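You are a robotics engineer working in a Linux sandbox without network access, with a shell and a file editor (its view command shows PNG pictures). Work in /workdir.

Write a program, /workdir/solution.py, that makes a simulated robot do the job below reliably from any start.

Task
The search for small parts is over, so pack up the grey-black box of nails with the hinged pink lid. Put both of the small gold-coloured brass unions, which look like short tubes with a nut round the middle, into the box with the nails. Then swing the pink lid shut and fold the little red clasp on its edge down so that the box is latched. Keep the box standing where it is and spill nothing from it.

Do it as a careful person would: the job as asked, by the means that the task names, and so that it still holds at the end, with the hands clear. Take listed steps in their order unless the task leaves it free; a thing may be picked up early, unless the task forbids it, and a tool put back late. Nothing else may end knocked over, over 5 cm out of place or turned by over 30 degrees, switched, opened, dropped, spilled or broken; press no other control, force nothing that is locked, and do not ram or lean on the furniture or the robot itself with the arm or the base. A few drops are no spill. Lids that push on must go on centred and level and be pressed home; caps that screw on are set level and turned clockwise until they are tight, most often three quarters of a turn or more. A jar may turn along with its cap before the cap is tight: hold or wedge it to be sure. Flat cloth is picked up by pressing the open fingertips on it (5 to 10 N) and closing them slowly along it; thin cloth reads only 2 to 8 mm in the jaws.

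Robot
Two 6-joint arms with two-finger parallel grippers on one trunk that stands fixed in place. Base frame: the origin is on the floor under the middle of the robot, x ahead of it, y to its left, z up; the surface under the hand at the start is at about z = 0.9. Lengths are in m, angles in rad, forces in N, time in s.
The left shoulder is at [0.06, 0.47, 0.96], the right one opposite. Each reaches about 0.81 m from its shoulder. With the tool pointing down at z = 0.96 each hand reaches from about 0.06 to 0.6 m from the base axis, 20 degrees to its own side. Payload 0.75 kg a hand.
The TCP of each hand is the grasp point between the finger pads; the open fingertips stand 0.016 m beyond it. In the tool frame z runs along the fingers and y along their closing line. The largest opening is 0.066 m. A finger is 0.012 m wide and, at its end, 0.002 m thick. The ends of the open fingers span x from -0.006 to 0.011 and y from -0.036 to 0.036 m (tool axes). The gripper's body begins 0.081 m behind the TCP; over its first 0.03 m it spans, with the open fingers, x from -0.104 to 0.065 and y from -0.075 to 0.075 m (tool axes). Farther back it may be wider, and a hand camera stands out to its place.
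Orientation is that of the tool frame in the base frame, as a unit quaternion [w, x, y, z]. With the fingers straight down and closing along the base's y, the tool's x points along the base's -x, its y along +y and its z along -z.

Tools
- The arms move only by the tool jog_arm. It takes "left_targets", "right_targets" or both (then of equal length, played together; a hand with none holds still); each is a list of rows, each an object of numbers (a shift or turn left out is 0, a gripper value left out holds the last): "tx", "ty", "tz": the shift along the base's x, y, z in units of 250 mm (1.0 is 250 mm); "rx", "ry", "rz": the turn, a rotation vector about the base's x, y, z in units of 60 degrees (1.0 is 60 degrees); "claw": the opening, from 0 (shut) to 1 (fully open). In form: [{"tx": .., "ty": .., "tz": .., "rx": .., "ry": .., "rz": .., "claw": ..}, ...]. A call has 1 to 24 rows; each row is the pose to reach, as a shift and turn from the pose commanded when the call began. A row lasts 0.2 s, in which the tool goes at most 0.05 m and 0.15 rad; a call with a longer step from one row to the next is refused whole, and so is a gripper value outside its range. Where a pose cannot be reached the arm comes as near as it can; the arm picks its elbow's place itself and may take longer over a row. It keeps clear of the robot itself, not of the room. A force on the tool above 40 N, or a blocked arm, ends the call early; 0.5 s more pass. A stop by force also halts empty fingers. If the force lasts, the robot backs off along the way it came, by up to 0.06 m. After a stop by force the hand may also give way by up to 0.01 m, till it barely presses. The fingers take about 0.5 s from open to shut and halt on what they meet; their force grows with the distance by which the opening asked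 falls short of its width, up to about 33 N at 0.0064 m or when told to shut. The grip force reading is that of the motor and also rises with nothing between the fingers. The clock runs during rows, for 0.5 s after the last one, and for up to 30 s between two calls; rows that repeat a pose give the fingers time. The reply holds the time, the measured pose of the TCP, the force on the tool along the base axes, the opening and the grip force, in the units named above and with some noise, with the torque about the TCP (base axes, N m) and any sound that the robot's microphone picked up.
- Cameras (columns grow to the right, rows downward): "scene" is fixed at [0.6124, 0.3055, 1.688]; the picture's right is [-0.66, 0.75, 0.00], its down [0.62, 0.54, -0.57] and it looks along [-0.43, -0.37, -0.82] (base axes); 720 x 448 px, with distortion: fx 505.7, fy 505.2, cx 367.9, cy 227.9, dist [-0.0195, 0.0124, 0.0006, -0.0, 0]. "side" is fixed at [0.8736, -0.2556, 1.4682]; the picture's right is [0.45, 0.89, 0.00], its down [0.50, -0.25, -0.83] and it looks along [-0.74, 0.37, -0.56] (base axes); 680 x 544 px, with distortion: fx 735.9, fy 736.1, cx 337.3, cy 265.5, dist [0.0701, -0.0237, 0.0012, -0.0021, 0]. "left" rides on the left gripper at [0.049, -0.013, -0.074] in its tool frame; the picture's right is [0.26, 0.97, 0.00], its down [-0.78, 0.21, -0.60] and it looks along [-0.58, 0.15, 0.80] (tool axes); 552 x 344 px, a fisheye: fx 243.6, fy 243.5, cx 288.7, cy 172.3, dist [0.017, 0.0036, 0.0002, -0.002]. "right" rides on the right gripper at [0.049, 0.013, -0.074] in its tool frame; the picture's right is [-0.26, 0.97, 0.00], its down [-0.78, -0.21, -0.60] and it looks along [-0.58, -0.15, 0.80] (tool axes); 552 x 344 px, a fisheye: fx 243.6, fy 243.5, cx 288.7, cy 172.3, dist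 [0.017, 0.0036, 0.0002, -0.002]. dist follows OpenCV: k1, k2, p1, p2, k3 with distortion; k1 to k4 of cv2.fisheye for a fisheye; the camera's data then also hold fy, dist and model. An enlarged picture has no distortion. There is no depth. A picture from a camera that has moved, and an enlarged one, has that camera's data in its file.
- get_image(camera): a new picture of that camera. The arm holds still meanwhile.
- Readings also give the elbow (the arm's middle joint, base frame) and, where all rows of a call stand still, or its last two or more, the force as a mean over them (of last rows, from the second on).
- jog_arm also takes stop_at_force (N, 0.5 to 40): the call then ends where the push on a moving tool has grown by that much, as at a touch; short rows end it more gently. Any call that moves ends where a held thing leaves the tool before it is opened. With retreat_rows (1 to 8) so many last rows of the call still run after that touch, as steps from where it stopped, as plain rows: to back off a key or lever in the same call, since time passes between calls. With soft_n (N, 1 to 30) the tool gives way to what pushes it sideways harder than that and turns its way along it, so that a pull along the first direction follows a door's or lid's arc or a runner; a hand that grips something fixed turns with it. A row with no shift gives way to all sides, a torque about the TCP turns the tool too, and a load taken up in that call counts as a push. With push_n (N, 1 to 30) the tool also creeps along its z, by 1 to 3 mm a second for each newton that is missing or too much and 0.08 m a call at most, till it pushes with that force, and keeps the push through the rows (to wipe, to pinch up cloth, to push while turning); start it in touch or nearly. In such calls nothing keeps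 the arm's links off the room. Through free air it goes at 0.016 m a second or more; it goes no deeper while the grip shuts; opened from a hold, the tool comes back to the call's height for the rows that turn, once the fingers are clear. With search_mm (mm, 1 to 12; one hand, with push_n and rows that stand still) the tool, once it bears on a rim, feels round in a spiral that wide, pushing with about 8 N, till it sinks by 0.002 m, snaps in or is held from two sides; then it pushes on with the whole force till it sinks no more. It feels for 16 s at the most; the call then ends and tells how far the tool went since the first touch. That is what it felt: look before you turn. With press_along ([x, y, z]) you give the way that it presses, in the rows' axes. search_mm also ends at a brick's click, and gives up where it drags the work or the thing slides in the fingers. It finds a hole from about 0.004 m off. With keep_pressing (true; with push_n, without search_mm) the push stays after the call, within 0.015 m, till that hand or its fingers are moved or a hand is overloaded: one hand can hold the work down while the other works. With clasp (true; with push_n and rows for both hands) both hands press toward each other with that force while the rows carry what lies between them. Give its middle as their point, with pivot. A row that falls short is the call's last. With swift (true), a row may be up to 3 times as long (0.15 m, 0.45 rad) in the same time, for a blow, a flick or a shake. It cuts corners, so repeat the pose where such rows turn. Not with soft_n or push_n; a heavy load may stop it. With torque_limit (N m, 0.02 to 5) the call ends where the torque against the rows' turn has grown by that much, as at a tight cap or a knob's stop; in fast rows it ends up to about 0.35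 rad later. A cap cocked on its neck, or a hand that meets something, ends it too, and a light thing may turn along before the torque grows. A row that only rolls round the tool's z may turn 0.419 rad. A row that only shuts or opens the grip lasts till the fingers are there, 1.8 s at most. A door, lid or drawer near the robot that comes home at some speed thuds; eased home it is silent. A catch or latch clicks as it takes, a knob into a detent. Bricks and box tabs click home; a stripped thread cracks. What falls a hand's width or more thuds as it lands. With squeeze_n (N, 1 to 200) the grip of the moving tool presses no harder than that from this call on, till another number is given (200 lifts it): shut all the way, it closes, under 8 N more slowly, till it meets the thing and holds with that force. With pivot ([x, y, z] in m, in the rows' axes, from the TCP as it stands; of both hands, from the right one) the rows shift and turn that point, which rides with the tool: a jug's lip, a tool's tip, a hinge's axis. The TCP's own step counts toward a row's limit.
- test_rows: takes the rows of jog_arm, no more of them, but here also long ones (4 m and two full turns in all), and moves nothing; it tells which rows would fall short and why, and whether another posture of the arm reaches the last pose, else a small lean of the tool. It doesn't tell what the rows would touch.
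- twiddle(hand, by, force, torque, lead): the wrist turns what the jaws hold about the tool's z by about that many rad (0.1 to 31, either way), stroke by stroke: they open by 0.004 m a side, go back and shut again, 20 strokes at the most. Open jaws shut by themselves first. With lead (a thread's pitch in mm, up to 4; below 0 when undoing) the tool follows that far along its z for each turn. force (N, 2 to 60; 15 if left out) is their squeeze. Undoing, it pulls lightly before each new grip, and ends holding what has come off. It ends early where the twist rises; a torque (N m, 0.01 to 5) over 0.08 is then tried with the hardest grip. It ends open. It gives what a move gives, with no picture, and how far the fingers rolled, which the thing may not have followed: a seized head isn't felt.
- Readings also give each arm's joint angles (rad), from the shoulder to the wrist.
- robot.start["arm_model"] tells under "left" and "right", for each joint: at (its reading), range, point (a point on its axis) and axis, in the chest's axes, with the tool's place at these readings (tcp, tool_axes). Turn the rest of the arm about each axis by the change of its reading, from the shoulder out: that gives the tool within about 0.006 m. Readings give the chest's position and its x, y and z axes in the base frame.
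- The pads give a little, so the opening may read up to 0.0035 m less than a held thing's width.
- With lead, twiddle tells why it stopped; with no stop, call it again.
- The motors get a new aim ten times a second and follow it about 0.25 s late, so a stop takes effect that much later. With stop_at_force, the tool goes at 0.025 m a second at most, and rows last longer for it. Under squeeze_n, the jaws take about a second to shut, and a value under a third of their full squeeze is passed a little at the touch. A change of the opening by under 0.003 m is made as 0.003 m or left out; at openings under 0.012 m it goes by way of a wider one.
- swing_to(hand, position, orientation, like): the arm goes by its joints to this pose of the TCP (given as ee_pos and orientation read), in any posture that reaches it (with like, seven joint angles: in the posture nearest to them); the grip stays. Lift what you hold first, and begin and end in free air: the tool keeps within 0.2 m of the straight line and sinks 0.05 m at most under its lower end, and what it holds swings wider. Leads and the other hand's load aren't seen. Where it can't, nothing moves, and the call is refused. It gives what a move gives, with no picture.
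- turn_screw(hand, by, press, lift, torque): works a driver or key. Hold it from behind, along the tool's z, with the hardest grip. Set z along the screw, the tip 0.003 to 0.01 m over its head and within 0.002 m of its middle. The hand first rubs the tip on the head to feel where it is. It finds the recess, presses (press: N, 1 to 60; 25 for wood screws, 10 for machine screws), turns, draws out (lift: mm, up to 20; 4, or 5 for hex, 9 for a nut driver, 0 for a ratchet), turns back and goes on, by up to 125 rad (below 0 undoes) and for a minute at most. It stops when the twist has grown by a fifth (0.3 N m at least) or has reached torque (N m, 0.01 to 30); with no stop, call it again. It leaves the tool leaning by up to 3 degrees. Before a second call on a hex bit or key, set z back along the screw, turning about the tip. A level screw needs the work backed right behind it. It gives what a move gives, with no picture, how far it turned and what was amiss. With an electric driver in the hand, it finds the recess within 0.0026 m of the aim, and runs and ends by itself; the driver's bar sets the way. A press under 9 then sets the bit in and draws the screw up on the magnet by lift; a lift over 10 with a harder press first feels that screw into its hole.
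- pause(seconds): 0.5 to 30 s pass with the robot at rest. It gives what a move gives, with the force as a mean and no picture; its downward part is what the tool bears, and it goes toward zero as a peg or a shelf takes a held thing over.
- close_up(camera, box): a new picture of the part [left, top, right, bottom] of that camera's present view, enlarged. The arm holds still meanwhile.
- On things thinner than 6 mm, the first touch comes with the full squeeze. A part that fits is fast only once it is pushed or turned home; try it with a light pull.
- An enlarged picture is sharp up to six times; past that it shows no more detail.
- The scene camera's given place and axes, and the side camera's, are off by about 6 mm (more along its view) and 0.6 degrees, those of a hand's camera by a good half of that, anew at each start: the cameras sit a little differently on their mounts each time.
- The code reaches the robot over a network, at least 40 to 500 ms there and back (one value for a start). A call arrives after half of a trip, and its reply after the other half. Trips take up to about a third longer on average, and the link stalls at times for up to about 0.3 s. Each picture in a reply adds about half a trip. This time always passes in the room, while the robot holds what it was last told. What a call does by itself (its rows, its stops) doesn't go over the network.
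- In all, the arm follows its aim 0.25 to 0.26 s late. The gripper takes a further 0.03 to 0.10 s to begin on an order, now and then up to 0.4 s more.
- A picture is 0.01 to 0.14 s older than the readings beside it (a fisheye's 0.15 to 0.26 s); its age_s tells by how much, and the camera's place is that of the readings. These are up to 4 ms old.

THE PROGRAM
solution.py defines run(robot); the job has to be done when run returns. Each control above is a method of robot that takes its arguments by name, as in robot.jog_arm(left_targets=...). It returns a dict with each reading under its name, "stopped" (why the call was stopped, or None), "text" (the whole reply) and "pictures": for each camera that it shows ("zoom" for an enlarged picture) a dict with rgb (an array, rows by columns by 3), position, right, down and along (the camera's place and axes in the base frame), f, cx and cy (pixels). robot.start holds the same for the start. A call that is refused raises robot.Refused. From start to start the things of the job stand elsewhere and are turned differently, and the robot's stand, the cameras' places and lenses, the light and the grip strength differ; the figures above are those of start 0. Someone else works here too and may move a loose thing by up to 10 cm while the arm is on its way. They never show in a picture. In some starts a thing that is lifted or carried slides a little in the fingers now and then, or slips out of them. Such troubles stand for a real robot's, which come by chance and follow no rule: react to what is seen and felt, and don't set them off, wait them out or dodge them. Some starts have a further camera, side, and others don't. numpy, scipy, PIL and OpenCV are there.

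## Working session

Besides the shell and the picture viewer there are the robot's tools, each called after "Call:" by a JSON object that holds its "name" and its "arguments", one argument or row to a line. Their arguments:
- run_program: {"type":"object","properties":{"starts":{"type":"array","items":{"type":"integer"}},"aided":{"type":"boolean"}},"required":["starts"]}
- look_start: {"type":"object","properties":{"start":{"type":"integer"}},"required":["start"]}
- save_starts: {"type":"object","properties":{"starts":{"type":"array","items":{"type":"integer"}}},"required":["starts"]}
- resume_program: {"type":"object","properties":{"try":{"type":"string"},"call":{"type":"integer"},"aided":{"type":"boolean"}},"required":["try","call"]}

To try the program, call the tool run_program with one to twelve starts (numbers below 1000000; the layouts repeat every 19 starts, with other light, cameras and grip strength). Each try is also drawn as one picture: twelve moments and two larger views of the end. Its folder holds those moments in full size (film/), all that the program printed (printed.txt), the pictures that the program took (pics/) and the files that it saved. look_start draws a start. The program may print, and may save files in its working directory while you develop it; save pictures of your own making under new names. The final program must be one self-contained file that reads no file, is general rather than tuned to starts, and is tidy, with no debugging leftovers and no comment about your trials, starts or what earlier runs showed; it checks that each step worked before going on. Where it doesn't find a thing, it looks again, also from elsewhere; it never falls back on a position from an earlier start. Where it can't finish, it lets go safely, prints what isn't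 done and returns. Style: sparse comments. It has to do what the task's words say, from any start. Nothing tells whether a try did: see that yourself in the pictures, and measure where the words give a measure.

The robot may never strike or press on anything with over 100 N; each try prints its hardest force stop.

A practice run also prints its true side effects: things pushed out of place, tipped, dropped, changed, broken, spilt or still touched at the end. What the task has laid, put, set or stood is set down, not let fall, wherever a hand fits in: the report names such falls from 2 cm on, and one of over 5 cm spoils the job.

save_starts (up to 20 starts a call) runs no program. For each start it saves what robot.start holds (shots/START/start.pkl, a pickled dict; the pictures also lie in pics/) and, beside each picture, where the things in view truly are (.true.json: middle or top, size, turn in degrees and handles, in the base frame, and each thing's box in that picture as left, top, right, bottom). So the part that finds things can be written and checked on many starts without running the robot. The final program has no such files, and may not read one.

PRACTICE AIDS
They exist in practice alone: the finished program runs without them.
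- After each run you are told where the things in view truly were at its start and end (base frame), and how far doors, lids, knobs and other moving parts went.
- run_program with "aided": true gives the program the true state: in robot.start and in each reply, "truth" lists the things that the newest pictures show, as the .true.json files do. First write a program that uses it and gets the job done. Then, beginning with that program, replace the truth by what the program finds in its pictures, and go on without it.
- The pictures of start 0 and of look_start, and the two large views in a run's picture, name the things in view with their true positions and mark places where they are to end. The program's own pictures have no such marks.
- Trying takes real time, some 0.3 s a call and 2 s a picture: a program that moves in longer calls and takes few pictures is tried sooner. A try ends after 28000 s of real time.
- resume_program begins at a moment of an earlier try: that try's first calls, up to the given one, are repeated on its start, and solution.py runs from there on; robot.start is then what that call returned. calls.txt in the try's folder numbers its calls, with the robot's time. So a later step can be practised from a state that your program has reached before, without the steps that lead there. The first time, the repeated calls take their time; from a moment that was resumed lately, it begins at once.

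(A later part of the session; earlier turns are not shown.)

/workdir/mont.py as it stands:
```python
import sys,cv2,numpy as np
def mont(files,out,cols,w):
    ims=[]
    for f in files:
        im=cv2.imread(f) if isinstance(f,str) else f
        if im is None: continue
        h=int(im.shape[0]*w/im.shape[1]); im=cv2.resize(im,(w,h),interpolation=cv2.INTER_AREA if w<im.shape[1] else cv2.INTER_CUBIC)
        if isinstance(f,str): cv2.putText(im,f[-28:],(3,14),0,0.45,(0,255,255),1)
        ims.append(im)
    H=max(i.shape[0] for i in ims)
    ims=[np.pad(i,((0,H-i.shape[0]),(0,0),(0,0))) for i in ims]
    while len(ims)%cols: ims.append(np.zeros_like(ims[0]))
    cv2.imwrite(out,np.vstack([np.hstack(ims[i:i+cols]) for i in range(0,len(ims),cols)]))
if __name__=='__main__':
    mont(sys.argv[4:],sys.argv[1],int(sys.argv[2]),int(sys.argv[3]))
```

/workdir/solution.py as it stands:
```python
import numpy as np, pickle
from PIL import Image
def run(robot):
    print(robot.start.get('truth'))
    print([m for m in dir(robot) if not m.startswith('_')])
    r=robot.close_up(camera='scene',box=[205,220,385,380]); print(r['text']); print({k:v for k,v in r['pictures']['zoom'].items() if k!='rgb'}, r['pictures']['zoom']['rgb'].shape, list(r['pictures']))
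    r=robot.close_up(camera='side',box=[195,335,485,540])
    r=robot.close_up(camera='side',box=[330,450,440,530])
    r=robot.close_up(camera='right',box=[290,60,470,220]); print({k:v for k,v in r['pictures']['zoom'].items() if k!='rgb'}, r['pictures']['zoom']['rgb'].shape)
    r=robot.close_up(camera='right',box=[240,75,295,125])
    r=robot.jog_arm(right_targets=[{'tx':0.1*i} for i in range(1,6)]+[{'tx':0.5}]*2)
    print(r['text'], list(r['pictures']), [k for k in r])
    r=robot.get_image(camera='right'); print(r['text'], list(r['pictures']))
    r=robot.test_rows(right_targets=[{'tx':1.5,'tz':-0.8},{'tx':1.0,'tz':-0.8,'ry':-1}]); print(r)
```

Call:
{"name": "run_program", "arguments": {
  "starts": [0],
  "aided": true
}}

```text
start 0: the program ran to its end; ended at 4 s after 8 calls; force stops 1, the hardest at 40 N; side effects: none; picture: runs/002_start0/film.png
truly, at the start (base frame, m): brass union middle [0.422, 0.201, 0.906], turned 118.0 degrees; nail box middle [0.359, -0.03, 0.917], turned -90.0 degrees; brass union middle [0.323, -0.183, 0.906], turned 96.0 degrees; nail box lid middle [0.454, -0.03, 0.935], turned to 166.0 degrees (shut 0.0, open 166.0); nail box clasp middle [0.507, -0.03, 0.953], turned to 60.0 degrees (shut 0.0, open 60.0); rusty nail middle [0.339, 0.034, 0.914], turned -65.0 degrees; rusty nail middle [0.343, 0.025, 0.917], turned -128.0 degrees; rusty nail middle [0.328, 0.032, 0.906], turned -88.0 degrees; rusty nail middle [0.359, 0.033, 0.916], turned 45.0 degrees; rusty nail middle [0.338, 0.03, 0.909], turned -124.0 degrees; rusty nail middle [0.352, 0.029, 0.913], turned 120.0 degrees; rusty nail middle [0.349, 0.029, 0.91], turned 67.0 degrees; rusty nail middle [0.339, 0.03, 0.906], turned 93.0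 degrees; rusty nail middle [0.348, 0.027, 0.906], turned -85.0 degrees; rusty nail middle [0.366, 0.027, 0.913], turned -77.0 degrees; rusty nail middle [0.358, 0.029, 0.909], turned -106.0 degrees
truly, at the end (base frame, m): brass union middle [0.422, 0.201, 0.906], turned 118.0 degrees; nail box middle [0.359, -0.03, 0.917], turned -90.0 degrees; brass union middle [0.323, -0.183, 0.906], turned 96.0 degrees; nail box lid middle [0.454, -0.03, 0.935], turned to 166.0 degrees (shut 0.0, open 166.0); nail box clasp middle [0.507, -0.03, 0.953], turned to 60.0 degrees (shut 0.0, open 60.0); rusty nail middle [0.357, -0.095, 0.913], turned 116.0 degrees; rusty nail middle [0.364, -0.092, 0.913], turned -69.0 degrees; rusty nail middle [0.375, -0.095, 0.912], turned 96.0 degrees; rusty nail middle [0.383, -0.096, 0.913], turned -130.0 degrees; rusty nail middle [0.379, -0.083, 0.913], turned 68.0 degrees; rusty nail middle [0.339, 0.034, 0.914], turned -65.0 degrees; rusty nail middle [0.361, -0.091, 0.91], turned -104.0 degrees; rusty nail middle [0.383, -0.091, 0.91], turned -117.0 degrees; rusty nail middle [0.343, 0.025, 0.917], turned -128.0 degrees; rusty nail middle [0.343, -0.096, 0.91], turned -120.0 degrees; rusty nail middle [0.378, -0.09, 0.909], turned 61.0 degrees
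truly, parts that move: nail box lid turns from 0 (shut) to 166 (open) degrees: 166 at the start, 166 to 166 on the way, 166 at the end; nail box clasp turns from 0 (shut) to 60 (open) degrees: 60 at the start, 60 to 60 on the way, 60 at the end
er posture of the arm reaches the last pose)', 'truth': [{'name': 'brass union', 'centre': [0.422, 0.201, 0.906], 'size': [0.024, 0.014, 0.012], 'yaw': 118.0, 'tilt': 0, 'foot_top_z': [0.9, 0.912]}, {'name': 'nail box', 'centre': [0.359, -0.03, 0.917], 'size': [0.205, 0.091, 0.034], 'yaw': -90.0, 'tilt': 0, 'foot_top_z': [0.9, 0.934]}, {'name': 'brass union', 'centre': [0.323, -0.183, 0.906], 'size': [0.024, 0.014, 0.012], 'yaw': 96.0, 'tilt': 0, 'foot_top_z': [0.9, 0.912]}, {'name': 'nail box lid', 'centre': [0.454, -0.03, 0.935], 'handles': [[0.497, -0.062, 0.95]], 'moves': 'turns', 'axis': [0.0, 1.0, 0.0], 'pivot': [0.406, -0.03, 0.935], 'now': 166.0, 'shut_open': [0.0, 166.0]}, {'name': 'nail box clasp', 'centre': [0.507, -0.03, 0.953], 'handles': [[0.515, -0.03, 0.96]], 'moves': 'turns', 'axis': [0.0, 1.0, 0.0], 'pivot': [0.496, -0.03, 0.948], 'now': 60.0, 'shut_open': [0.0, 60.0]}, {'name': 'rusty nail', 'centre': [0.357, -0.095, 0.913], 'size': [0.045, 0.006, 0.006], 'yaw': 116.0, 'tilt': 4, 'foot_top_z': [0.909, 0.916]}, {'name': 'rusty nail', 'centre': [0.364, -0.092, 0.913], 'size': [0.045, 0.006, 0.006], 'yaw': -69.0, 'tilt': 177, 'foot_top_z': [0.908, 0.917]}, {'name': 'rusty nail', 'centre': [0.375, -0.095, 0.912], 'size': [0.045, 0.006, 0.006], 'yaw': 96.0, 'tilt': 5, 'foot_top_z': [0.908, 0.916]}, {'name': 'rusty nail', 'centre': [0.383, -0.096, 0.913], 'size': [0.05, 0.006, 0.006], 'yaw': -130.0, 'tilt': 81, 'foot_top_z': [0.904, 0.922]}, {'name': 'rusty nail', 'centre': [0.379, -0.083, 0.913], 'size': [0.05, 0.006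, 0.006], 'yaw': 68.0, 'tilt': 118, 'foot_top_z': [0.902, 0.924]}, {'name': 'rusty nail', 'centre': [0.339, 0.034, 0.914], 'size': [0.05, 0.006, 0.006], 'yaw': -65.0, 'tilt': 5, 'foot_top_z': [0.91, 0.917]}, {'name': 'rusty nail', 'centre': [0.361, -0.091, 0.91], 'size': [0.05, 0.006, 0.006], 'yaw': -104.0, 'tilt': 32, 'foot_top_z': [0.904, 0.915]}, {'name': 'rusty nail', 'centre': [0.383, -0.091, 0.91], 'size': [0.045, 0.006, 0.006], 'yaw': -117.0, 'tilt': 8, 'foot_top_z': [0.905, 0.916]}, {'name': 'rusty nail', 'centre': [0.343, 0.025, 0.917], 'size': [0.045, 0.006, 0.006], 'yaw': -128.0, 'tilt': 4, 'foot_top_z': [0.912, 0.922]}, {'name': 'rusty nail', 'centre': [0.343, -0.096, 0.91], 'size': [0.045, 0.006, 0.006], 'yaw': -120.0, 'tilt': 46, 'foot_top_z': [0.905, 0.914]}, {'name': 'rusty nail', 'centre': [0.378, -0.09, 0.909], 'size': [0.045, 0.006, 0.006], 'yaw': 61.0, 'tilt': 1, 'foot_top_z': [0.906, 0.913]}], 'pictures': {}}
```

```bash
cd /workdir; ls -R runs/002_start0; cat runs/002_start0/calls.txt; cut -c1-1500 runs/002_start0/printed.txt
```

```text
runs/002_start0:
calls.txt
film
film.png
pics
printed.txt
solution.py

runs/002_start0/film:
00_0s.png
01_0s.png
02_0s.png
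03_0s.png
04_0s.png
05_0s.png
06_4s.png
07_4s.png
08_4s.png
09_4s.png
10_4s.png
11_4s.png

runs/002_start0/pics:
000_left.json
000_left.png
000_right.json
000_right.png
000_scene.json
000_scene.png
000_side.json
000_side.png
001_zoom.json
001_zoom.png
002_zoom.json
002_zoom.png
003_zoom.json
003_zoom.png
004_zoom.json
004_zoom.png
005_zoom.json
005_zoom.png
007_right.json
007_right.png
1 0.1 s close_up
2 0.4 s close_up
3 0.7 s close_up
4 0.9 s close_up
5 1.2 s close_up
6 3.3 s jog_arm
7 3.5 s get_image
8 3.8 s test_rows
[{'name': 'brass union', 'centre': [0.422, 0.201, 0.906], 'size': [0.024, 0.014, 0.012], 'yaw': 118.0, 'tilt': 0, 'foot_top_z': [0.9, 0.912]}, {'name': 'nail box', 'centre': [0.359, -0.03, 0.917], 'size': [0.205, 0.091, 0.034], 'yaw': -90.0, 'tilt': 0, 'foot_top_z': [0.9, 0.934]}, {'name': 'brass union', 'centre': [0.323, -0.183, 0.906], 'size': [0.024, 0.014, 0.012], 'yaw': 96.0, 'tilt': 0, 'foot_top_z': [0.9, 0.912]}, {'name': 'nail box lid', 'centre': [0.454, -0.03, 0.935], 'handles': [[0.497, -0.062, 0.95]], 'moves': 'turns', 'axis': [0.0, 1.0, 0.0], 'pivot': [0.406, -0.03, 0.935], 'now': 166.0, 'shut_open': [0.0, 166.0]}, {'name': 'nail box clasp', 'centre': [0.507, -0.03, 0.953], 'handles': [[0.515, -0.03, 0.96]], 'moves': 'turns', 'axis': [0.0, 1.0, 0.0], 'pivot': [0.496, -0.03, 0.948], 'now': 60.0, 'shut_open': [0.0, 60.0]}, {'name': 'rusty nail', 'centre': [0.339, 0.034, 0.914], 'size': [0.05, 0.006, 0.006], 'yaw': -65.0, 'tilt': 5, 'foot_top_z': [0.91, 0.917]}, {'name': 'rusty nail', 'centre': [0.343, 0.025, 0.917], 'size': [0.045, 0.006, 0.006], 'yaw': -128.0, 'tilt': 4, 'foot_top_z': [0.912, 0.922]}, {'name': 'rusty nail', 'centre': [0.328, 0.032, 0.906], 'size': [0.05, 0.006, 0.006], 'yaw': -88.0, 'tilt': 2, 'foot_top_z': [0.902, 0.91]}, {'name':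 'rusty nail', 'centre': [0.359, 0.033, 0.916], 'size': [0.05, 0.006, 0.006], 'yaw': 45.0, 'tilt': 4, 'foot_top_z': [0.912, 0.92]}, {'name': 'rusty nail', 'centre': [0.338, 0.03, 0.909], 'size': [0.045, 0.006, 0.006], 'ya
['Refused', 'start']
2.80 times; it has an f, cx and cy of its own
{'position': array([0.6124, 0.3055, 1.688 ]), 'right': array([-0.6567,  0.7541,  0.    ]), 'down': array([ 0.622 ,  0.5416, -0.5655]), 'along': array([-0.4264, -0.3713, -0.8248]), 'f': 1417.0, 'cx': 564.8, 'cy': 22.2, 'age_s': 0.114} (450, 720, 3) ['zoom']
{'position': array([ 0.2151, -0.109 ,  1.2305]), 'right': array([ 0.2562,  0.9666, -0.0081]), 'down': array([ 0.7788, -0.2014,  0.5941]), 'along': array([ 0.5727, -0.1585, -0.8043]), 'f': 558.2, 'cx': -3.0, 'cy': 380.0, 'age_s': 0.189} (552, 552, 3)
time: 3.3
left_ee_pos: [0.2709, 0.1042, 1.1338]
left_orientation: [-0.003, 0.001, 1.0, 0.006]
left_force: [-3.7, 8.0, -8.3]
left_torque: [-0.45, -0.15, -0.02]
left_grip_width: 0.0661
left_finger_force: 0.1
left_joint angles: [1.047, 0.29, 0.0, 0.93, -0.002, 1.934, 1.045]
left_elbow: [0.1307, 0.3461, 1.2299]
right_ee_pos: [0.3634, -0.1148, 1.1499]
right_orientation: [0.01, 0.001, 1.0, 0.012]
right_force: [14.3, 14.5, 12.6]
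right_torque: [-0.24, 0.3, 0.08]
right_grip_width: 0.0661
right_finger_force: 0.1
right_joint angles: [0.864, 0.583, 0.0, 0.379, 0.002, 2.149, 0.866]
right_elbow: [0.2001, -0.3071, 1.1779]
right hand out of reach, approached as far as the arm can: row 4 (row 4: joint 5 at its end (1 is at the shoulder); short by 0.007 m and 0.0 rad)
right joints allow a turn about the tool's z of: [2.094, -3.84]
chest position: [0.0, 0.0, 0.9599]
chest axes: [[1.0, 0.0, 0.0], [0.0, 1.0, 0.0], [0.0, 0.0, 1.0]]
stops so far: 1, the hardest at 40 N
stopped in row 5 (right hand): the force on the tool passed its limit at 40 N (the readings are from after the stop); the commanded pose is now the measured one [] ['stopped', 'text', 'time', 'left_ee_pos', 'left_orientation', 'left_force', 'left_torque', 'left_grip_width', 'left_finger_force', 'left_joint angles', 'left_elbow', 'right_ee_pos', 'right_orientation', 'right_force', 'right_torque', 'right_grip_width', 'right_finger_force', 'right_joint angles', 'right_elbow', 'right hand out of reach, approached as far as the arm can', "right joints allow a turn about the tool's z of", 'chest position', 'chest axes', 'stops so far', 'stopped in row 5 (right hand)', 'truth', 'pictures']
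taken ['right']
{'stopped': None, 'text': 'right hand would fall short: row 1, 2 (row 1: joint 5 at its end (1 is at the shoulder); short by 0.395 m and 0.0 rad; another posture of the arm reaches the last pose)', 'right hand would fall short': 'row 1, 2 (row 1: joint 5 at its end (1 is at the shoulder); short by 0.395 m and 0.0 rad; another posture of the arm reaches the last pose)', 'truth': [{'name': 'brass union', 'centre': [0.422, 0.201, 0.906], 'size': [0.024, 0.014, 0.012], 'yaw': 118.0, 'tilt': 0, 'foot_top_z': [0.9, 0.912]}, {'name': 'nail box', 'centre': [0.359, -0.03, 0.917], 'size': [0.205, 0.091, 0.034], 'yaw': -90.0, 'tilt': 0, 'foot_top_z': [0.9, 0.934]}, {'name': 'brass union', 'centre': [0.323, -0.183, 0.906], 'size': [0.024, 0.014, 0.012], 'yaw': 96.0, 'tilt': 0, 'foot_top_z': [0.9, 0.912]}, {'name': 'nail box lid', 'centre': [0.454, -0.03, 0.935], 'handles': [[0.497, -0.062, 0.95]], 'moves': 'turns', 'axis': [0.0, 1.0, 0.0], 'pivot': [0.406, -0.03, 0.935], 'now': 166.0, 'shut_open': [0.0, 166.0]}, {'name': 'nail box clasp', 'centre': [0.507, -0.03, 0.953], 'handles': [[0.515, -0.03, 0.96]], 'moves': 'turns', 'axis': [0.0, 1.0, 0.0], 'pivot': [0.496, -0.03, 0.948], 'now': 60.0, 'shut_open': [0.0, 60.0]}, {'name': 'rusty nail', 'centre': [0.357, -0.095, 0.913], 'size': [0.045, 0.006, 0.006], 'yaw': 116.0, 'tilt': 4, 'foot_top_z': [0.909, 0.916]}, {'name': 'rusty nail', 'centre': [0.364, -0.092, 0.913], 'size': [0.045, 0.006, 0.006], 'yaw': -69.0, 'tilt': 177, 'foot_top_z': [
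```

View /workdir/runs/002_start0/film.png

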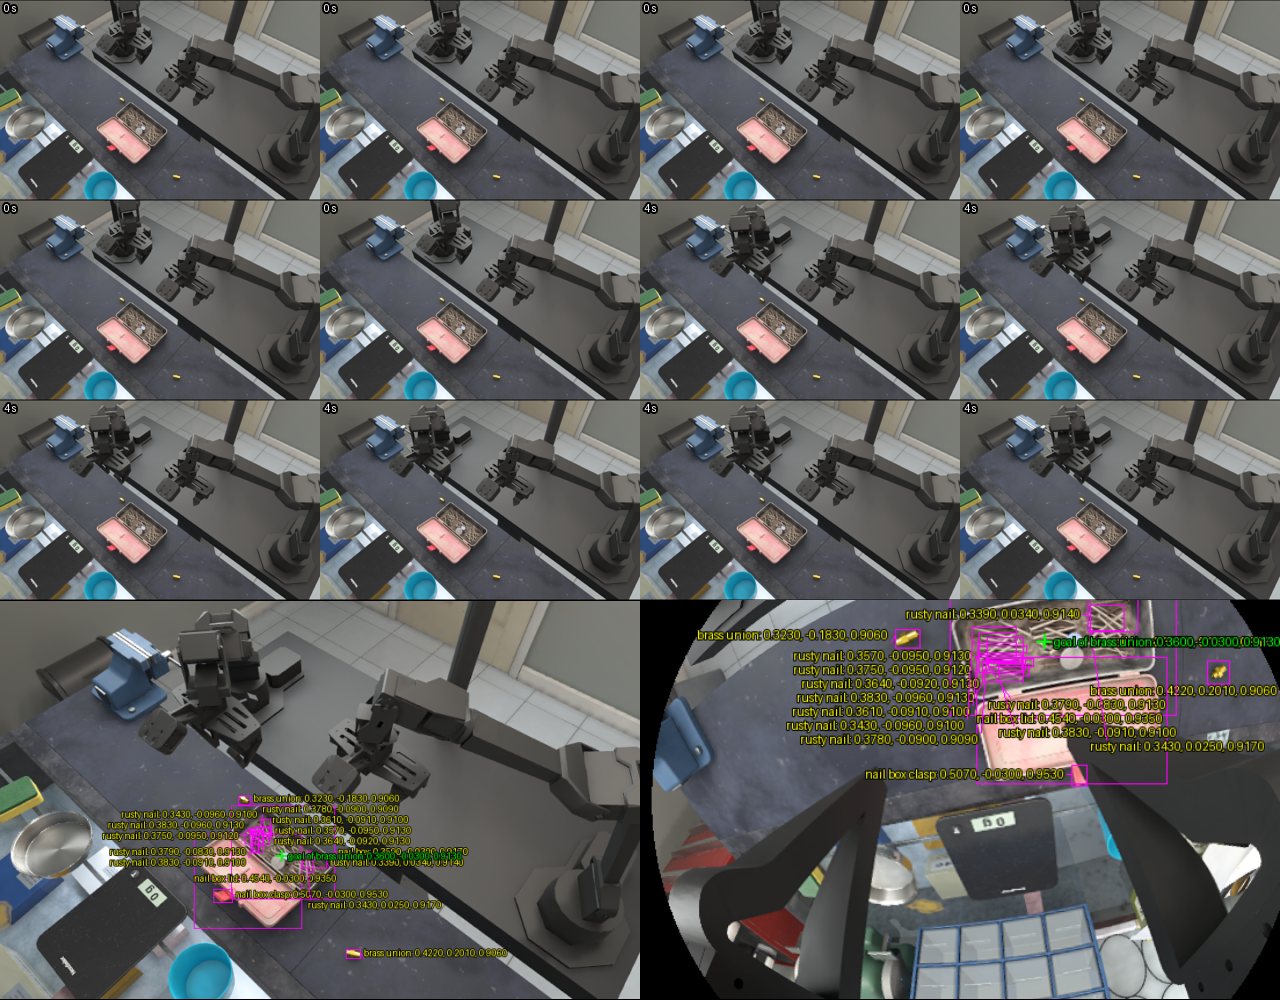

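```bash
cd /workdir; python3 mont.py v/a.png 3 660 runs/002_start0/pics/00[1-5]_zoom.png runs/002_start0/pics/007_right.png
```

```text
(no output)
```

View /workdir/v/a.png

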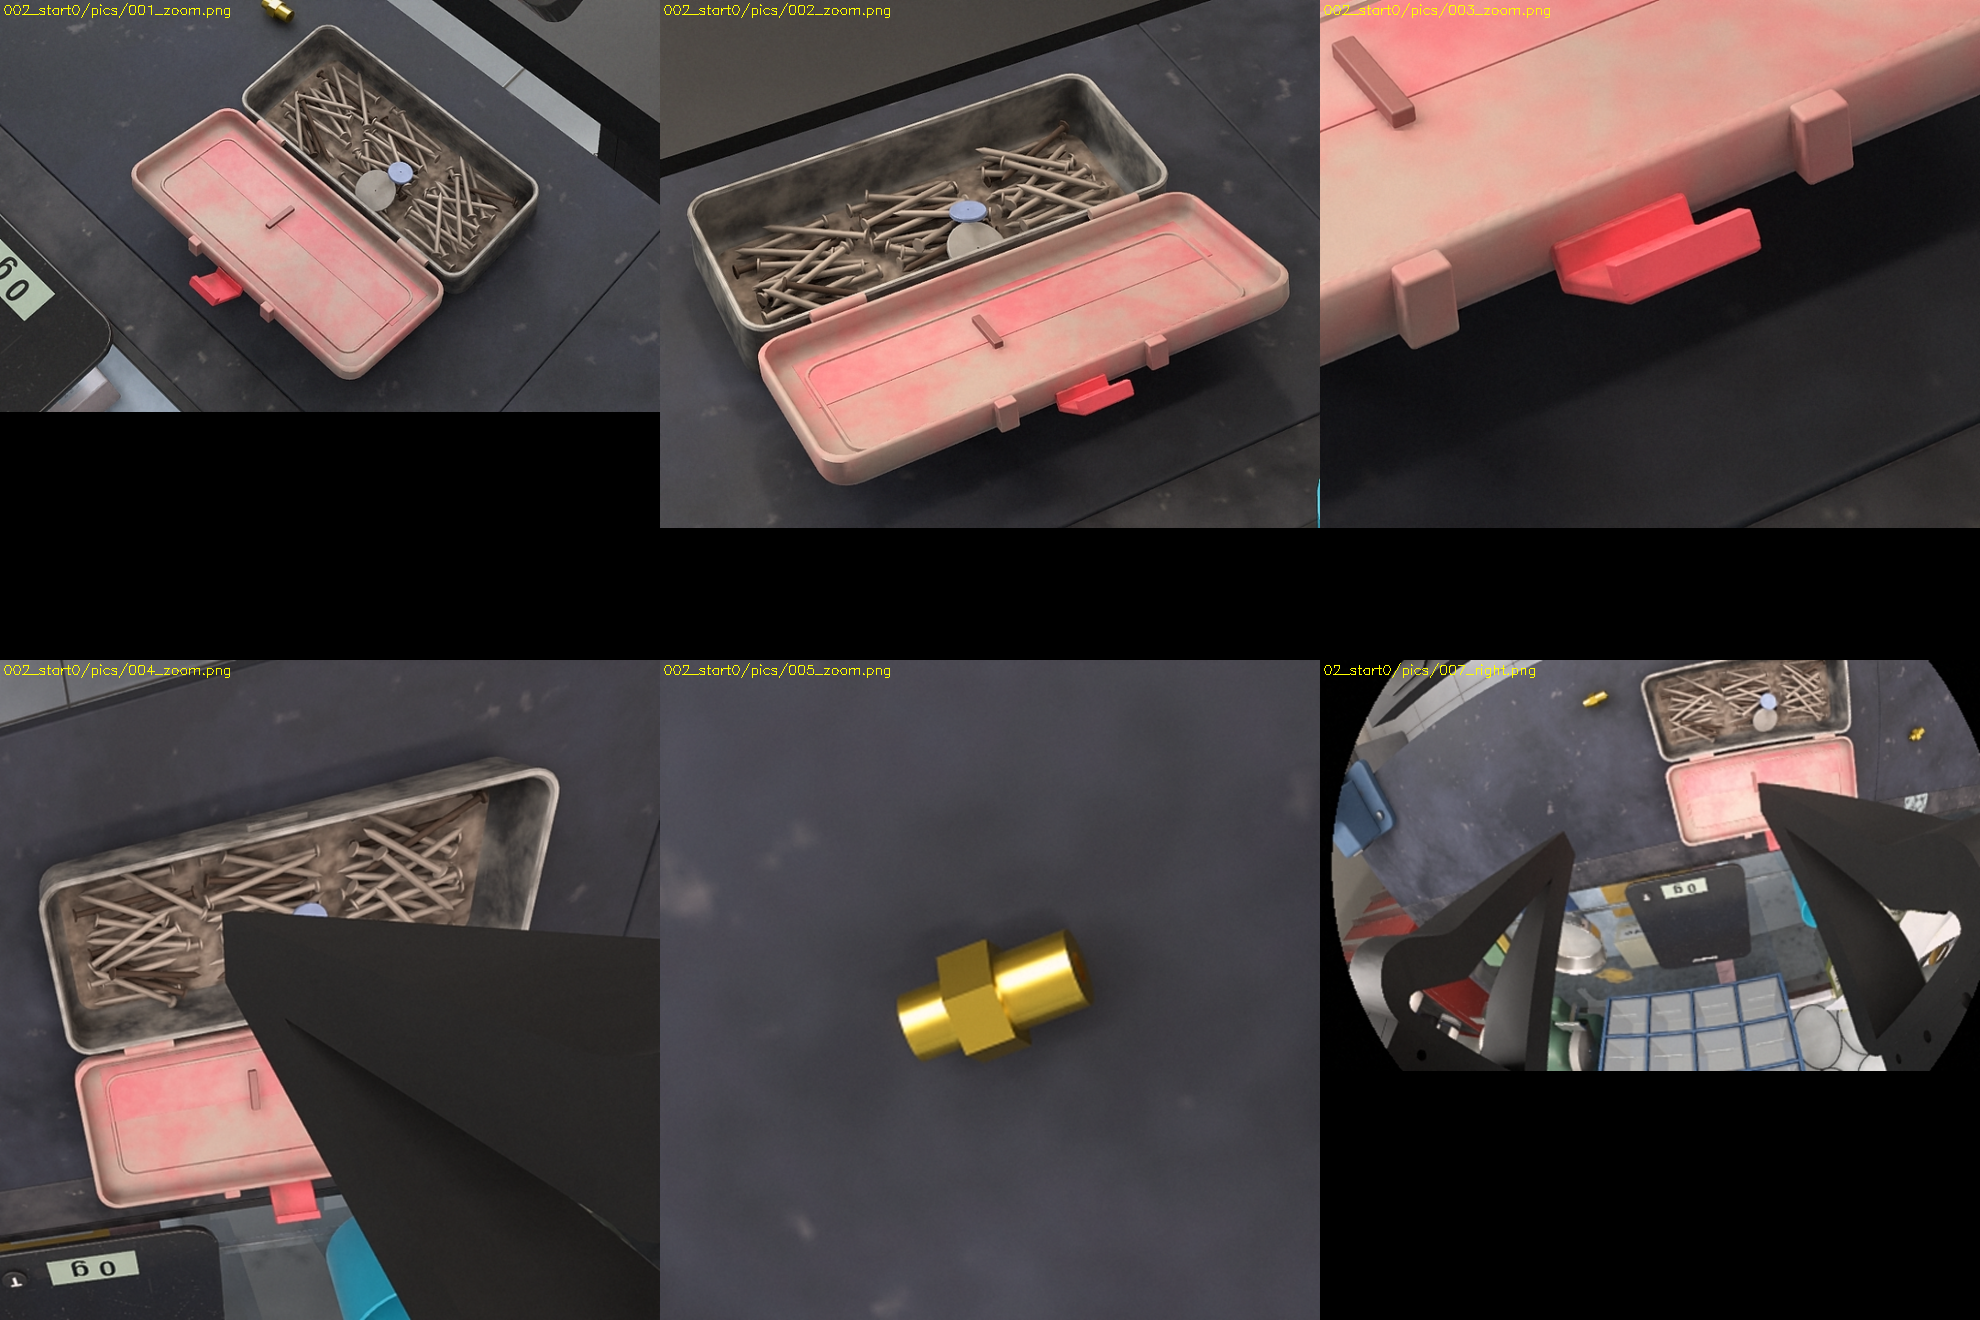

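```bash
cd /workdir; mkdir -p dev; cat > dev/base.py <<'E'
import numpy as np, cv2, pickle
from scipy.spatial.transform import Rotation as Rot

def rot(v): return cv2.Rodrigues(np.asarray(v,float))[0]
def rotvec(R): return Rot.from_matrix(R).as_rotvec()
def quat(q): return Rot.from_quat([q[1],q[2],q[3],q[0]]).as_matrix()
def unit(v): v=np.asarray(v,float); return v/np.linalg.norm(v)
def frame(z,y):
    z=unit(z); y=np.asarray(y,float); y=unit(y-z*(y@z)); return np.column_stack([np.cross(y,z),y,z])

class Kin:
    def __init__(s,start,side):
        m=start['arm_model'][side]; C=np.array(start['chest axes']).T; o=np.array(start['chest position'])
        s.idx=[i for i,a in enumerate(m['axis']) if np.linalg.norm(a)>0.5]
        s.at=np.array(m['at'])[s.idx]; s.lim=np.array(m['range'])[s.idx]
        s.pt=np.array(m['point'])[s.idx]@C.T+o; s.ax=np.array([unit(C@np.array(m['axis'][i])) for i in s.idx])
        s.tcp=C@np.array(m['tcp'])+o; s.R=Rot.from_matrix(C@np.array(m['tool_axes']).T).as_matrix()
        s.shoulder=s.pt[1]
    def fk(s,q):
        R=np.eye(3); t=np.zeros(3); P=[];A=[]
        for p,a,d in zip(s.pt,s.ax,q-s.at):
            P.append(R@p+t);A.append(R@a)
            r=rot(a*d); t=t+R@(p-r@p); R=R@r
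        p=R@s.tcp+t; P=np.array(P);A=np.array(A)
        return p,R@s.R,np.vstack([np.cross(A,p-P).T,A.T]),P
    def ik(s,p,R,q):
        q=np.array(q,float)
        for _ in range(40):
            a,B,J,_P=s.fk(q); e=np.r_[p-a,cv2.Rodrigues(R@B.T)[0].ravel()]
            if np.abs(e).max()<2e-4: return q
            d=J.T@np.linalg.solve(J@J.T+1e-5*np.eye(6),e); q=q+d*min(1,0.4/np.abs(d).max())
        return None

LOG=[]
class Arm:
    def __init__(s,robot,side):
        s.robot=robot; s.side=side; s.kin=Kin(robot.start,side); s.read(robot.start); s.cp=s.p.copy(); s.cR=s.R.copy(); s.claw=1.0
    def read(s,r):
        k=s.side+'_'
        s.p=np.array(r[k+'ee_pos']); s.R=quat(r[k+'orientation']); s.q=np.array(r[k+'joint angles'])[s.kin.idx]
        s.f=np.array(r[k+'force']); s.w=r[k+'grip_width']; s.ff=r[k+'finger_force']
    def rows(s,poses,step=0.03,turn=0.12):
        out=[]; p0,R0=s.cp,s.cR
        for p,R in poses:
            v=rotvec(R@R0.T); n=max(1,int(np.ceil(max(np.linalg.norm(p-p0)/step,np.linalg.norm(v)/turn))))
            out+=[(p0+(p-p0)*i/n,rot(v*i/n)@R0) for i in range(1,n+1)]; p0,R0=p,R
        return out
    def go(s,poses,claw=None,step=0.03,turn=0.12,hold=0,tag='',**o):
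        rows=s.rows([(np.array(p,float),R) for p,R in poses],step,turn); rows+=[rows[-1]]*hold
        if claw is not None: s.claw=claw
        while rows:
            part,rows=rows[:24],rows[24:]
            T=[dict(zip(('tx','ty','tz','rx','ry','rz','claw'),map(float,[*(p-s.cp)/0.25,*rotvec(R@s.cR.T)/(np.pi/3),s.claw]))) for p,R in part]
            r=s.robot.jog_arm(**{s.side+'_targets':T},**o); s.read(r); s.last=r
            s.cp,s.cR=part[-1]
            extra=[l for l in r['text'].split('\n') if not l.startswith(('left_','right_','chest','time')) and 'joints allow' not in l]
            print(f"{tag} t={r['time']} {s.side} cmd",s.cp.round(4),'err mm',((s.p-s.cp)*1e3).round(1),'deg',np.degrees(rotvec(s.R@s.cR.T)).round(1),'q',s.q.round(2),'F',s.f,'w',s.w,s.ff,extra)
            LOG.append(dict(kind='jog',side=s.side,tag=tag,cp=s.cp,cR=s.cR,r={k:v for k,v in r.items() if k!='pictures'}))
            if r['stopped']:
                if 'commanded pose is now the measured' in r['text']: s.cp,s.cR=s.p.copy(),s.R.copy()
                return r
        return r
    def settle(s,p,R,n=2,**o):
        for _ in range(n):
            s.go([(s.cp+(np.array(p)-s.p),R@s.R.T@s.cR)],hold=1,**o)
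def snap(robot,cam,box=None,tag=''):
    r=robot.get_image(camera=cam) if box is None else robot.close_up(camera=cam,box=box)
    pic=r['pictures'][cam if box is None else 'zoom']
    LOG.append(dict(kind='pic',cam=cam,box=box,tag=tag,pic=pic,truth=r.get('truth')))
    return r
def show_truth(r):
    for t in r.get('truth') or []:
        if t['name']!='rusty nail': print('     ',t['name'],t['centre'],t.get('yaw',''),t.get('tilt',''),t.get('now',''))
def dump(): pickle.dump(LOG,open('log.pkl','wb'))
E
cat > dev/t1.py <<'E'
import sys; sys.path.insert(0,'dev')
from base import *
np.set_printoptions(suppress=True,linewidth=200)
st=pickle.load(open('shots/0/start.pkl','rb'))
K=Kin(st,'right')
print(K.fk(K.at)[:2])
q=np.array([0.864, 0.583, 0.379, 0.002, 2.149, 0.866]); print(K.fk(q)[:2])
D=frame([0,0,-1],[0,1,0]); print(D)
for p,R in [([0.30,-0.03,1.05],D),([0.33,-0.03,1.08],frame([0.2,0.2,-1],[0,1,0])),([0.48,-0.12,0.93],frame([0,1,-0.7],[1,0,0])),([0.48,-0.12,0.93],frame([0,1,-0.7],[-1,0,0])),([0.41,-0.12,1.02],frame([0,1,-0.7],[-1,0,0])),([0.33,-0.12,0.96],frame([0,1,-0.7],[-1,0,0])),([0.31,-0.03,0.925],frame([1,0,-1],[0,1,0])),([0.31,-0.03,0.925],frame([1,0.5,-1],[0,1,0]))]:
    print(p,K.ik(np.array(p),R,K.at))
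E
python3 dev/t1.py
```

```text
(array([ 0.26297552, -0.1224526 ,  1.1557    ]), array([[-0.99999119,  0.00088336, -0.00410428],
       [ 0.00091657,  0.9999668 , -0.00809741],
       [ 0.004097  , -0.0081011 , -0.99995879]]))
(array([ 0.36310409, -0.11468882,  1.14948075]), array([[-0.99981131,  0.00163438,  0.01935643],
       [ 0.00210485,  0.99970224,  0.02431062],
       [-0.01931094,  0.02434677, -0.99951704]]))
[[-1.  0.  0.]
 [ 0.  1.  0.]
 [ 0.  0. -1.]]
[0.3, -0.03, 1.05] [1.07134175 0.55508352 0.79300223 0.00073677 1.79384181 1.07054551]
[0.33, -0.03, 1.08] [ 1.04760368  0.39050802  0.98708734 -0.07003986  1.49786887  1.02310384]
[0.48, -0.12, 0.93] [0.41757629 0.51100844 1.57564738 1.15116892 0.96228818 1.32082324]
[0.48, -0.12, 0.93] [ 0.41784324  0.51072436  1.57555596  1.14911678  0.96184358 -1.81916325]
[0.41, -0.12, 1.02] [ 0.48949889  0.19569385  1.74324771  1.06838784  0.9694966  -1.62363892]
[0.33, -0.12, 0.96] [ 0.60431568  0.09270627  2.11528612  1.30331443  0.77355916 -1.89945858]
[0.31, -0.03, 0.925] [ 1.32837114  0.45816572  1.58421432 -0.89186367  1.07834085  1.76361978]
[0.31, -0.03, 0.925] [ 1.26751162  0.29762879  1.87964294 -1.12909894  0.63473039  1.96620778]
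```

```bash
cd /workdir; cat > dev/e1.py <<'E'
def zoomto(robot,cam,pic,pts,pad=8,tag=''):
    P=np.array(pts)-pic['position']; C=np.c_[P@pic['right'],P@pic['down'],P@pic['along']]
    if pic.get('model')=='fisheye':
        r=np.hypot(C[:,0],C[:,1]); th=np.arctan2(r,C[:,2]); d=pic['dist']; td=th*(1+d[0]*th**2+d[1]*th**4+d[2]*th**6+d[3]*th**8)
        uv=C[:,:2]/r[:,None]*td[:,None]
    else: uv=C[:,:2]/C[:,2:]
    uv=uv*pic['f']+[pic['cx'],pic['cy']]; h,w=pic['rgb'].shape[:2]
    b=[max(0,uv[:,0].min()-pad),max(0,uv[:,1].min()-pad),min(w,uv[:,0].max()+pad),min(h,uv[:,1].max()+pad)]
    return snap(robot,cam,[int(x) for x in b],tag)
def cube(c,h): return [np.array(c)+np.array(h)*[i,j,k] for i in(-1,1) for j in(-1,1) for k in(-1,1)]
def run(robot):
    np.set_printoptions(suppress=True,linewidth=200)
    try: main(robot)
    finally: dump()
def main(robot):
    L,R=Arm(robot,'left'),Arm(robot,'right')
    S=robot.start['pictures']
    D=frame([0,0,-1],[0,1,0])
    L.go([([0.27,0.28,1.12],D)])
    whole=cube([0.41,-0.03,0.935],[0.11,0.115,0.03])
    for p,z,y in [([0.39,-0.05,1.10],[0.3,0.25,-1],[0.25,1,0]),([0.36,-0.05,1.04],[0.2,0.2,-1],[0.25,1,0]),([0.34,-0.05,1.0],[0.5,0.2,-1],[0.25,1,0]),([0.41,-0.08,1.04],[0.5,0.8,-1],[-1,0.3,0])]:
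        R.go([(p,frame(z,y))],hold=3)
        r=snap(robot,'right'); zoomto(robot,'right',r['pictures']['right'],whole)
    T=frame([0,1,-0.7],[-1,0,0])
    R.go([([0.48,-0.19,1.0],T)],claw=0)
    R.go([([0.48,-0.19,0.945],T)],hold=2); R.settle([0.48,-0.19,0.935],T)
    r=snap(robot,'right'); zoomto(robot,'right',r['pictures']['right'],whole)
    zoomto(robot,'side',S['side'],whole+cube(R.p,[.03]*3)); zoomto(robot,'scene',S['scene'],whole+cube(R.p,[.03]*3))
    R.go([([0.48,-0.135,0.935]+(R.cp-R.p),R.cR)],step=0.015,hold=1); R.settle([0.48,-0.128,0.932],T,1)
    snap(robot,'right'); show_truth(zoomto(robot,'side',S['side'],whole+cube(R.p,[.03]*3)))
    off=R.cp-R.p
    for a0 in (0,25,50,75,100):
        R.go([(np.array([0.406+0.074*np.cos(a),-0.128,0.935+0.074*np.sin(a)])+off,R.cR) for a in np.radians(np.arange(a0+5,a0+26,5))],step=0.01,hold=1)
        snap(robot,'right'); show_truth(zoomto(robot,'side',S['side'],whole+cube(R.p,[.03]*3)))
E
cat dev/base.py dev/e1.py > solution.py
```

```text
(no output)
```

Call:
{"name": "run_program", "arguments": {
  "starts": [0],
  "aided": true
}}

```text
start 0: the program ran to its end; ended at 36 s after 40 calls; force stops 0; side effects: none; picture: runs/003_start0/film.png
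truly, at the start (base frame, m): brass union middle [0.422, 0.201, 0.906], turned 118.0 degrees; nail box middle [0.359, -0.03, 0.917], turned -90.0 degrees; brass union middle [0.323, -0.183, 0.906], turned 96.0 degrees; nail box lid middle [0.454, -0.03, 0.935], turned to 166.0 degrees (shut 0.0, open 166.0); nail box clasp middle [0.507, -0.03, 0.953], turned to 60.0 degrees (shut 0.0, open 60.0); rusty nail middle [0.339, 0.034, 0.914], turned -65.0 degrees; rusty nail middle [0.343, 0.025, 0.917], turned -128.0 degrees; rusty nail middle [0.328, 0.032, 0.906], turned -88.0 degrees; rusty nail middle [0.359, 0.033, 0.916], turned 45.0 degrees; rusty nail middle [0.338, 0.03, 0.909], turned -124.0 degrees; rusty nail middle [0.352, 0.029, 0.913], turned 120.0 degrees; rusty nail middle [0.349, 0.029, 0.91], turned 67.0 degrees; rusty nail middle [0.339, 0.03, 0.906], turned 93.0 degrees; rusty nail middle [0.348, 0.027, 0.906], turned -85.0 degrees; rusty nail middle [0.366, 0.027, 0.913], turned -77.0 degrees; rusty nail middle [0.358, 0.029, 0.909], turned -106.0 degrees
truly, at the end (base frame, m): brass union middle [0.422, 0.201, 0.906], turned 118.0 degrees; nail box middle [0.352, -0.018, 0.917], turned -87.0 degrees; brass union middle [0.323, -0.183, 0.906], turned 96.0 degrees; nail box lid middle [0.353, -0.018, 0.946], turned to -0.0 degrees (shut 0.0, open 166.0); nail box clasp middle [0.297, -0.02, 0.942], turned to 59.9 degrees (shut 0.0, open 60.0); rusty nail middle [0.354, -0.083, 0.912], turned 118.0 degrees; rusty nail middle [0.372, -0.082, 0.912], turned 99.0 degrees; rusty nail middle [0.361, -0.079, 0.912], turned -66.0 degrees; rusty nail middle [0.38, -0.083, 0.913], turned -124.0 degrees; rusty nail middle [0.339, -0.084, 0.91], turned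 -117.0 degrees; rusty nail middle [0.357, -0.078, 0.909], turned -102.0 degrees; rusty nail middle [0.358, -0.08, 0.906], turned 97.0 degrees; rusty nail middle [0.374, -0.076, 0.909], turned 64.0 degrees; rusty nail middle [0.375, -0.069, 0.912], turned 73.0 degrees; rusty nail middle [0.379, -0.077, 0.91], turned -114.0 degrees; rusty nail middle [0.351, -0.074, 0.909], turned 71.0 degrees
truly, parts that move: nail box lid turns from 0 (shut) to 166 (open) degrees: 166 at the start, -0 to 166 on the way, -0 at the end; nail box clasp turns from 0 (shut) to 60 (open) degrees: 60 at the start, 59.9 to 60 on the way, 59.9 at the end; counting scale tare button slides from 0 (shut) to 2 (open) mm: -0 at the start, -0 to -0 on the way, -0 at the end
[-14.6  -7.1   1.4] w 0.0 23.0 []
 t=23.4 right cmd [ 0.4837 -0.1206  0.9315] err mm [-2.5 -5.7  0.7] deg [-0.1  1.4  0.9] q [ 0.4   0.5   1.58  1.15  0.97 -1.83] F [-6.  -4.   3.7] w 0.0 22.1 []
      brass union [0.422, 0.201, 0.906] 118.0 0 
      nail box [0.357, -0.023, 0.917] -87.0 0 
      brass union [0.323, -0.183, 0.906] 96.0 0 
      nail box lid [0.452, -0.018, 0.937]   163.8
      nail box clasp [0.504, -0.015, 0.957]   60.0
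 t=25.8 right cmd [ 0.4756 -0.1223  0.9656] err mm [  0.5  -4.5 -19.7] deg [-0.8  3.   0.4] q [ 0.41  0.47  1.58  1.11  0.99 -1.74] F [ 7.5  2.3 -7.2] w 0.0 23.1 []
      brass union [0.422, 0.201, 0.906] 118.0 0 
      nail box [0.356, -0.021, 0.917] -87.0 0 
      brass union [0.323, -0.183, 0.906] 96.0 0 
      nail box lid [0.45, -0.017, 0.946]   153.4
      nail box clasp [0.497, -0.014, 0.975]   60.0
 t=28.2 right cmd [ 0.4561 -0.1223  0.991 ] err mm [  2.   -3.7 -15.2] deg [-0.5  2.6  0.6] q [ 0.43  0.38  1.62  1.09  1.   -1.7 ] F [17.6  7.8 -3.3] w 0.0 22.1 []
      brass union [0.422, 0.201, 0.906] 118.0 0 
      nail box [0.354, -0.019, 0.917] -87.0 0 
      brass union [0.323, -0.183, 0.906] 96.0 0 
      nail box lid [0.435, -0.015, 0.969]   121.2
      nail box clasp [0.46, -0.014, 1.019]   60.0
 t=30.6 right cmd [ 0.4277 -0.1223  1.0058] err mm [  0.4  -4.3 -14.1] deg [-0.7  2.6  1.1] q [ 0.46  0.28  1.72  1.09  0.98 -1.68] F [17.6  6.2 -1.7] w 0.0 22.8 []
      brass union [0.422, 0.201, 0.906] 118.0 0 
      nail box [0.352, -0.018, 0.917] -87.0 0 
      brass union [0.323, -0.183, 0.906] 96.0 0 
      nail box lid [0.411, -0.015, 0.982]   89.7
      nail box clasp [0.406, -0.015, 1.037]   60.0
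 t=33.1 right cmd [ 0.3957 -0.1223  1.0072] err mm [  0.9  -3.2 -11.5] deg [-0.8  2.7  0.8] q [ 0.49  0.19  1.84  1.11  0.94 -1.69] F [16.   6.9 -2.4] w 0.0 22.7 ['heard: thud']
      brass union [0.422, 0.201, 0.906] 118.0 0 
      nail box [0.352, -0.018, 0.917] -87.0 0 
      brass union [0.323, -0.183, 0.906] 96.0 0 
      nail box lid [0.353, -0.018, 0.946]   -0.0
      nail box clasp [0.297, -0.02, 0.942]   59.9
 t=35.5 right cmd [ 0.3661 -0.1223  0.9949] err mm [ 0.3 -2.1 -9.7] deg [-0.8  2.5  0.9] q [ 0.54  0.13  1.96  1.16  0.87 -1.74] F [15.1  7.1 -2.6] w 0.0 22.2 []
      brass union [0.422, 0.201, 0.906] 118.0 0 
      nail box [0.352, -0.018, 0.917] -87.0 0 
      brass union [0.323, -0.183, 0.906] 96.0 0 
      nail box lid [0.353, -0.018, 0.946]   -0.0
      nail box clasp [0.297, -0.02, 0.942]   59.9
```

```bash
cd /workdir; head -30 runs/003_start0/printed.txt; ls runs/003_start0/pics/*.png; python3 mont.py v/a.png 4 490 $(ls runs/003_start0/pics/0*.png | grep -v 000_)
```

```text
 t=1.9 left cmd [0.27 0.28 1.12] err mm [ 0.  -2.2  1.3] deg [-0.   0.5  0.2] q [ 0.74 -0.22  1.61  0.    1.76  0.74] F [ 9.8 -9.9 10.3] w 0.0661 0.1 []
 t=4.3 right cmd [ 0.39 -0.05  1.1 ] err mm [-2.9 -2.3  1.3] deg [-0.4  0.1  0.5] q [ 0.94  0.39  0.93 -0.09  1.46  1.13] F [-13.7 -17.   -9.6] w 0.0661 0.0 []
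 t=6.8 right cmd [ 0.36 -0.05  1.04] err mm [  2.2  -1.6 -14.2] deg [-1.5  0.8  0.1] q [ 0.96  0.39  1.17 -0.05  1.35  1.2 ] F [13.8 19.5  5.8] w 0.0661 0.1 []
 t=9.2 right cmd [ 0.34 -0.05  1.  ] err mm [ -0.6  -1.6 -14. ] deg [-1.6  0.8 -0. ] q [ 1.11  0.29  1.51 -0.38  1.03  1.43] F [10.3 18.3  1.6] w 0.0661 0.1 []
 t=13.6 right cmd [ 0.41 -0.08  1.04] err mm [ -3.   -2.1 -11.2] deg [-0.7  2.   0.7] q [ 0.77  0.14  1.67  0.31  0.65 -0.63] F [-4.9 -2.7 -6.5] w 0.0661 0.1 []
 t=15.8 right cmd [ 0.48 -0.19  1.  ] err mm [-3.  -2.1  2. ] deg [-0.2  1.   0.6] q [ 0.26  0.34  1.59  1.03  1.18 -1.72] F [-15.5  -3.7  -1.1] w 0.0 22.7 []
 t=17.2 right cmd [ 0.48  -0.19   0.945] err mm [-2.8 -3.1  8.6] deg [0.4 0.7 1.3] q [ 0.26  0.41  1.66  1.1   1.12 -1.88] F [2.  0.2 6. ] w 0.0 22.6 []
 t=18.4 right cmd [ 0.4828 -0.1869  0.9264] err mm [-1.4 -4.3  8. ] deg [0.3 0.8 1.1] q [ 0.27  0.44  1.69  1.13  1.06 -1.92] F [ 2.3 -0.4  5.4] w 0.0 22.3 []
 t=19.4 right cmd [ 0.4814 -0.1857  0.927 ] err mm [-1.4 -4.6  5.9] deg [0.1 1.1 0.7] q [ 0.27  0.44  1.69  1.13  1.06 -1.92] F [ 0.9 -1.9  4.7] w 0.0 23.0 []
 t=22.3 right cmd [ 0.4814 -0.1304  0.9291] err mm [-3.7 -7.4  0.5] deg [-0.2  1.4  1.1] q [ 0.38  0.49  1.61  1.14  0.99 -1.84] F [-14.6  -7.1   1.4] w 0.0 23.0 []
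 t=23.4 right cmd [ 0.4837 -0.1206  0.9315] err mm [-2.5 -5.7  0.7] deg [-0.1  1.4  0.9] q [ 0.4   0.5   1.58  1.15  0.97 -1.83] F [-6.  -4.   3.7] w 0.0 22.1 []
      brass union [0.422, 0.201, 0.906] 118.0 0 
      nail box [0.357, -0.023, 0.917] -87.0 0 
      brass union [0.323, -0.183, 0.906] 96.0 0 
      nail box lid [0.452, -0.018, 0.937]   163.8
      nail box clasp [0.504, -0.015, 0.957]   60.0
 t=25.8 right cmd [ 0.4756 -0.1223  0.9656] err mm [  0.5  -4.5 -19.7] deg [-0.8  3.   0.4] q [ 0.41  0.47  1.58  1.11  0.99 -1.74] F [ 7.5  2.3 -7.2] w 0.0 23.1 []
      brass union [0.422, 0.201, 0.906] 118.0 0 
      nail box [0.356, -0.021, 0.917] -87.0 0 
      brass union [0.323, -0.183, 0.906] 96.0 0 
      nail box lid [0.45, -0.017, 0.946]   153.4
      nail box clasp [0.497, -0.014, 0.975]   60.0
 t=28.2 right cmd [ 0.4561 -0.1223  0.991 ] err mm [  2.   -3.7 -15.2] deg [-0.5  2.6  0.6] q [ 0.43  0.38  1.62  1.09  1.   -1.7 ] F [17.6  7.8 -3.3] w 0.0 22.1 []
      brass union [0.422, 0.201, 0.906] 118.0 0 
      nail box [0.354, -0.019, 0.917] -87.0 0 
      brass union [0.323, -0.183, 0.906] 96.0 0 
      nail box lid [0.435, -0.015, 0.969]   121.2
      nail box clasp [0.46, -0.014, 1.019]   60.0
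 t=30.6 right cmd [ 0.4277 -0.1223  1.0058] err mm [  0.4  -4.3 -14.1] deg [-0.7  2.6  1.1] q [ 0.46  0.28  1.72  1.09  0.98 -1.68] F [17.6  6.2 -1.7] w 0.0 22.8 []
      brass union [0.422, 0.201, 0.906] 118.0 0 
runs/003_start0/pics/000_left.png
runs/003_start0/pics/000_right.png
runs/003_start0/pics/000_scene.png
runs/003_start0/pics/000_side.png
runs/003_start0/pics/003_right.png
runs/003_start0/pics/004_zoom.png
runs/003_start0/pics/007_right.png
runs/003_start0/pics/008_zoom.png
runs/003_start0/pics/010_right.png
runs/003_start0/pics/011_zoom.png
runs/003_start0/pics/014_right.png
runs/003_start0/pics/015_zoom.png
runs/003_start0/pics/021_right.png
runs/003_start0/pics/022_zoom.png
runs/003_start0/pics/023_zoom.png
runs/003_start0/pics/024_zoom.png
runs/003_start0/pics/027_right.png
runs/003_start0/pics/028_zoom.png
runs/003_start0/pics/031_right.png
runs/003_start0/pics/032_zoom.png
runs/003_start0/pics/034_right.png
runs/003_start0/pics/035_zoom.png
runs/003_start0/pics/037_right.png
runs/003_start0/pics/038_zoom.png
runs/003_start0/pics/041_right.png
runs/003_start0/pics/042_zoom.png
runs/003_start0/pics/044_right.png
runs/003_start0/pics/045_zoom.png
```

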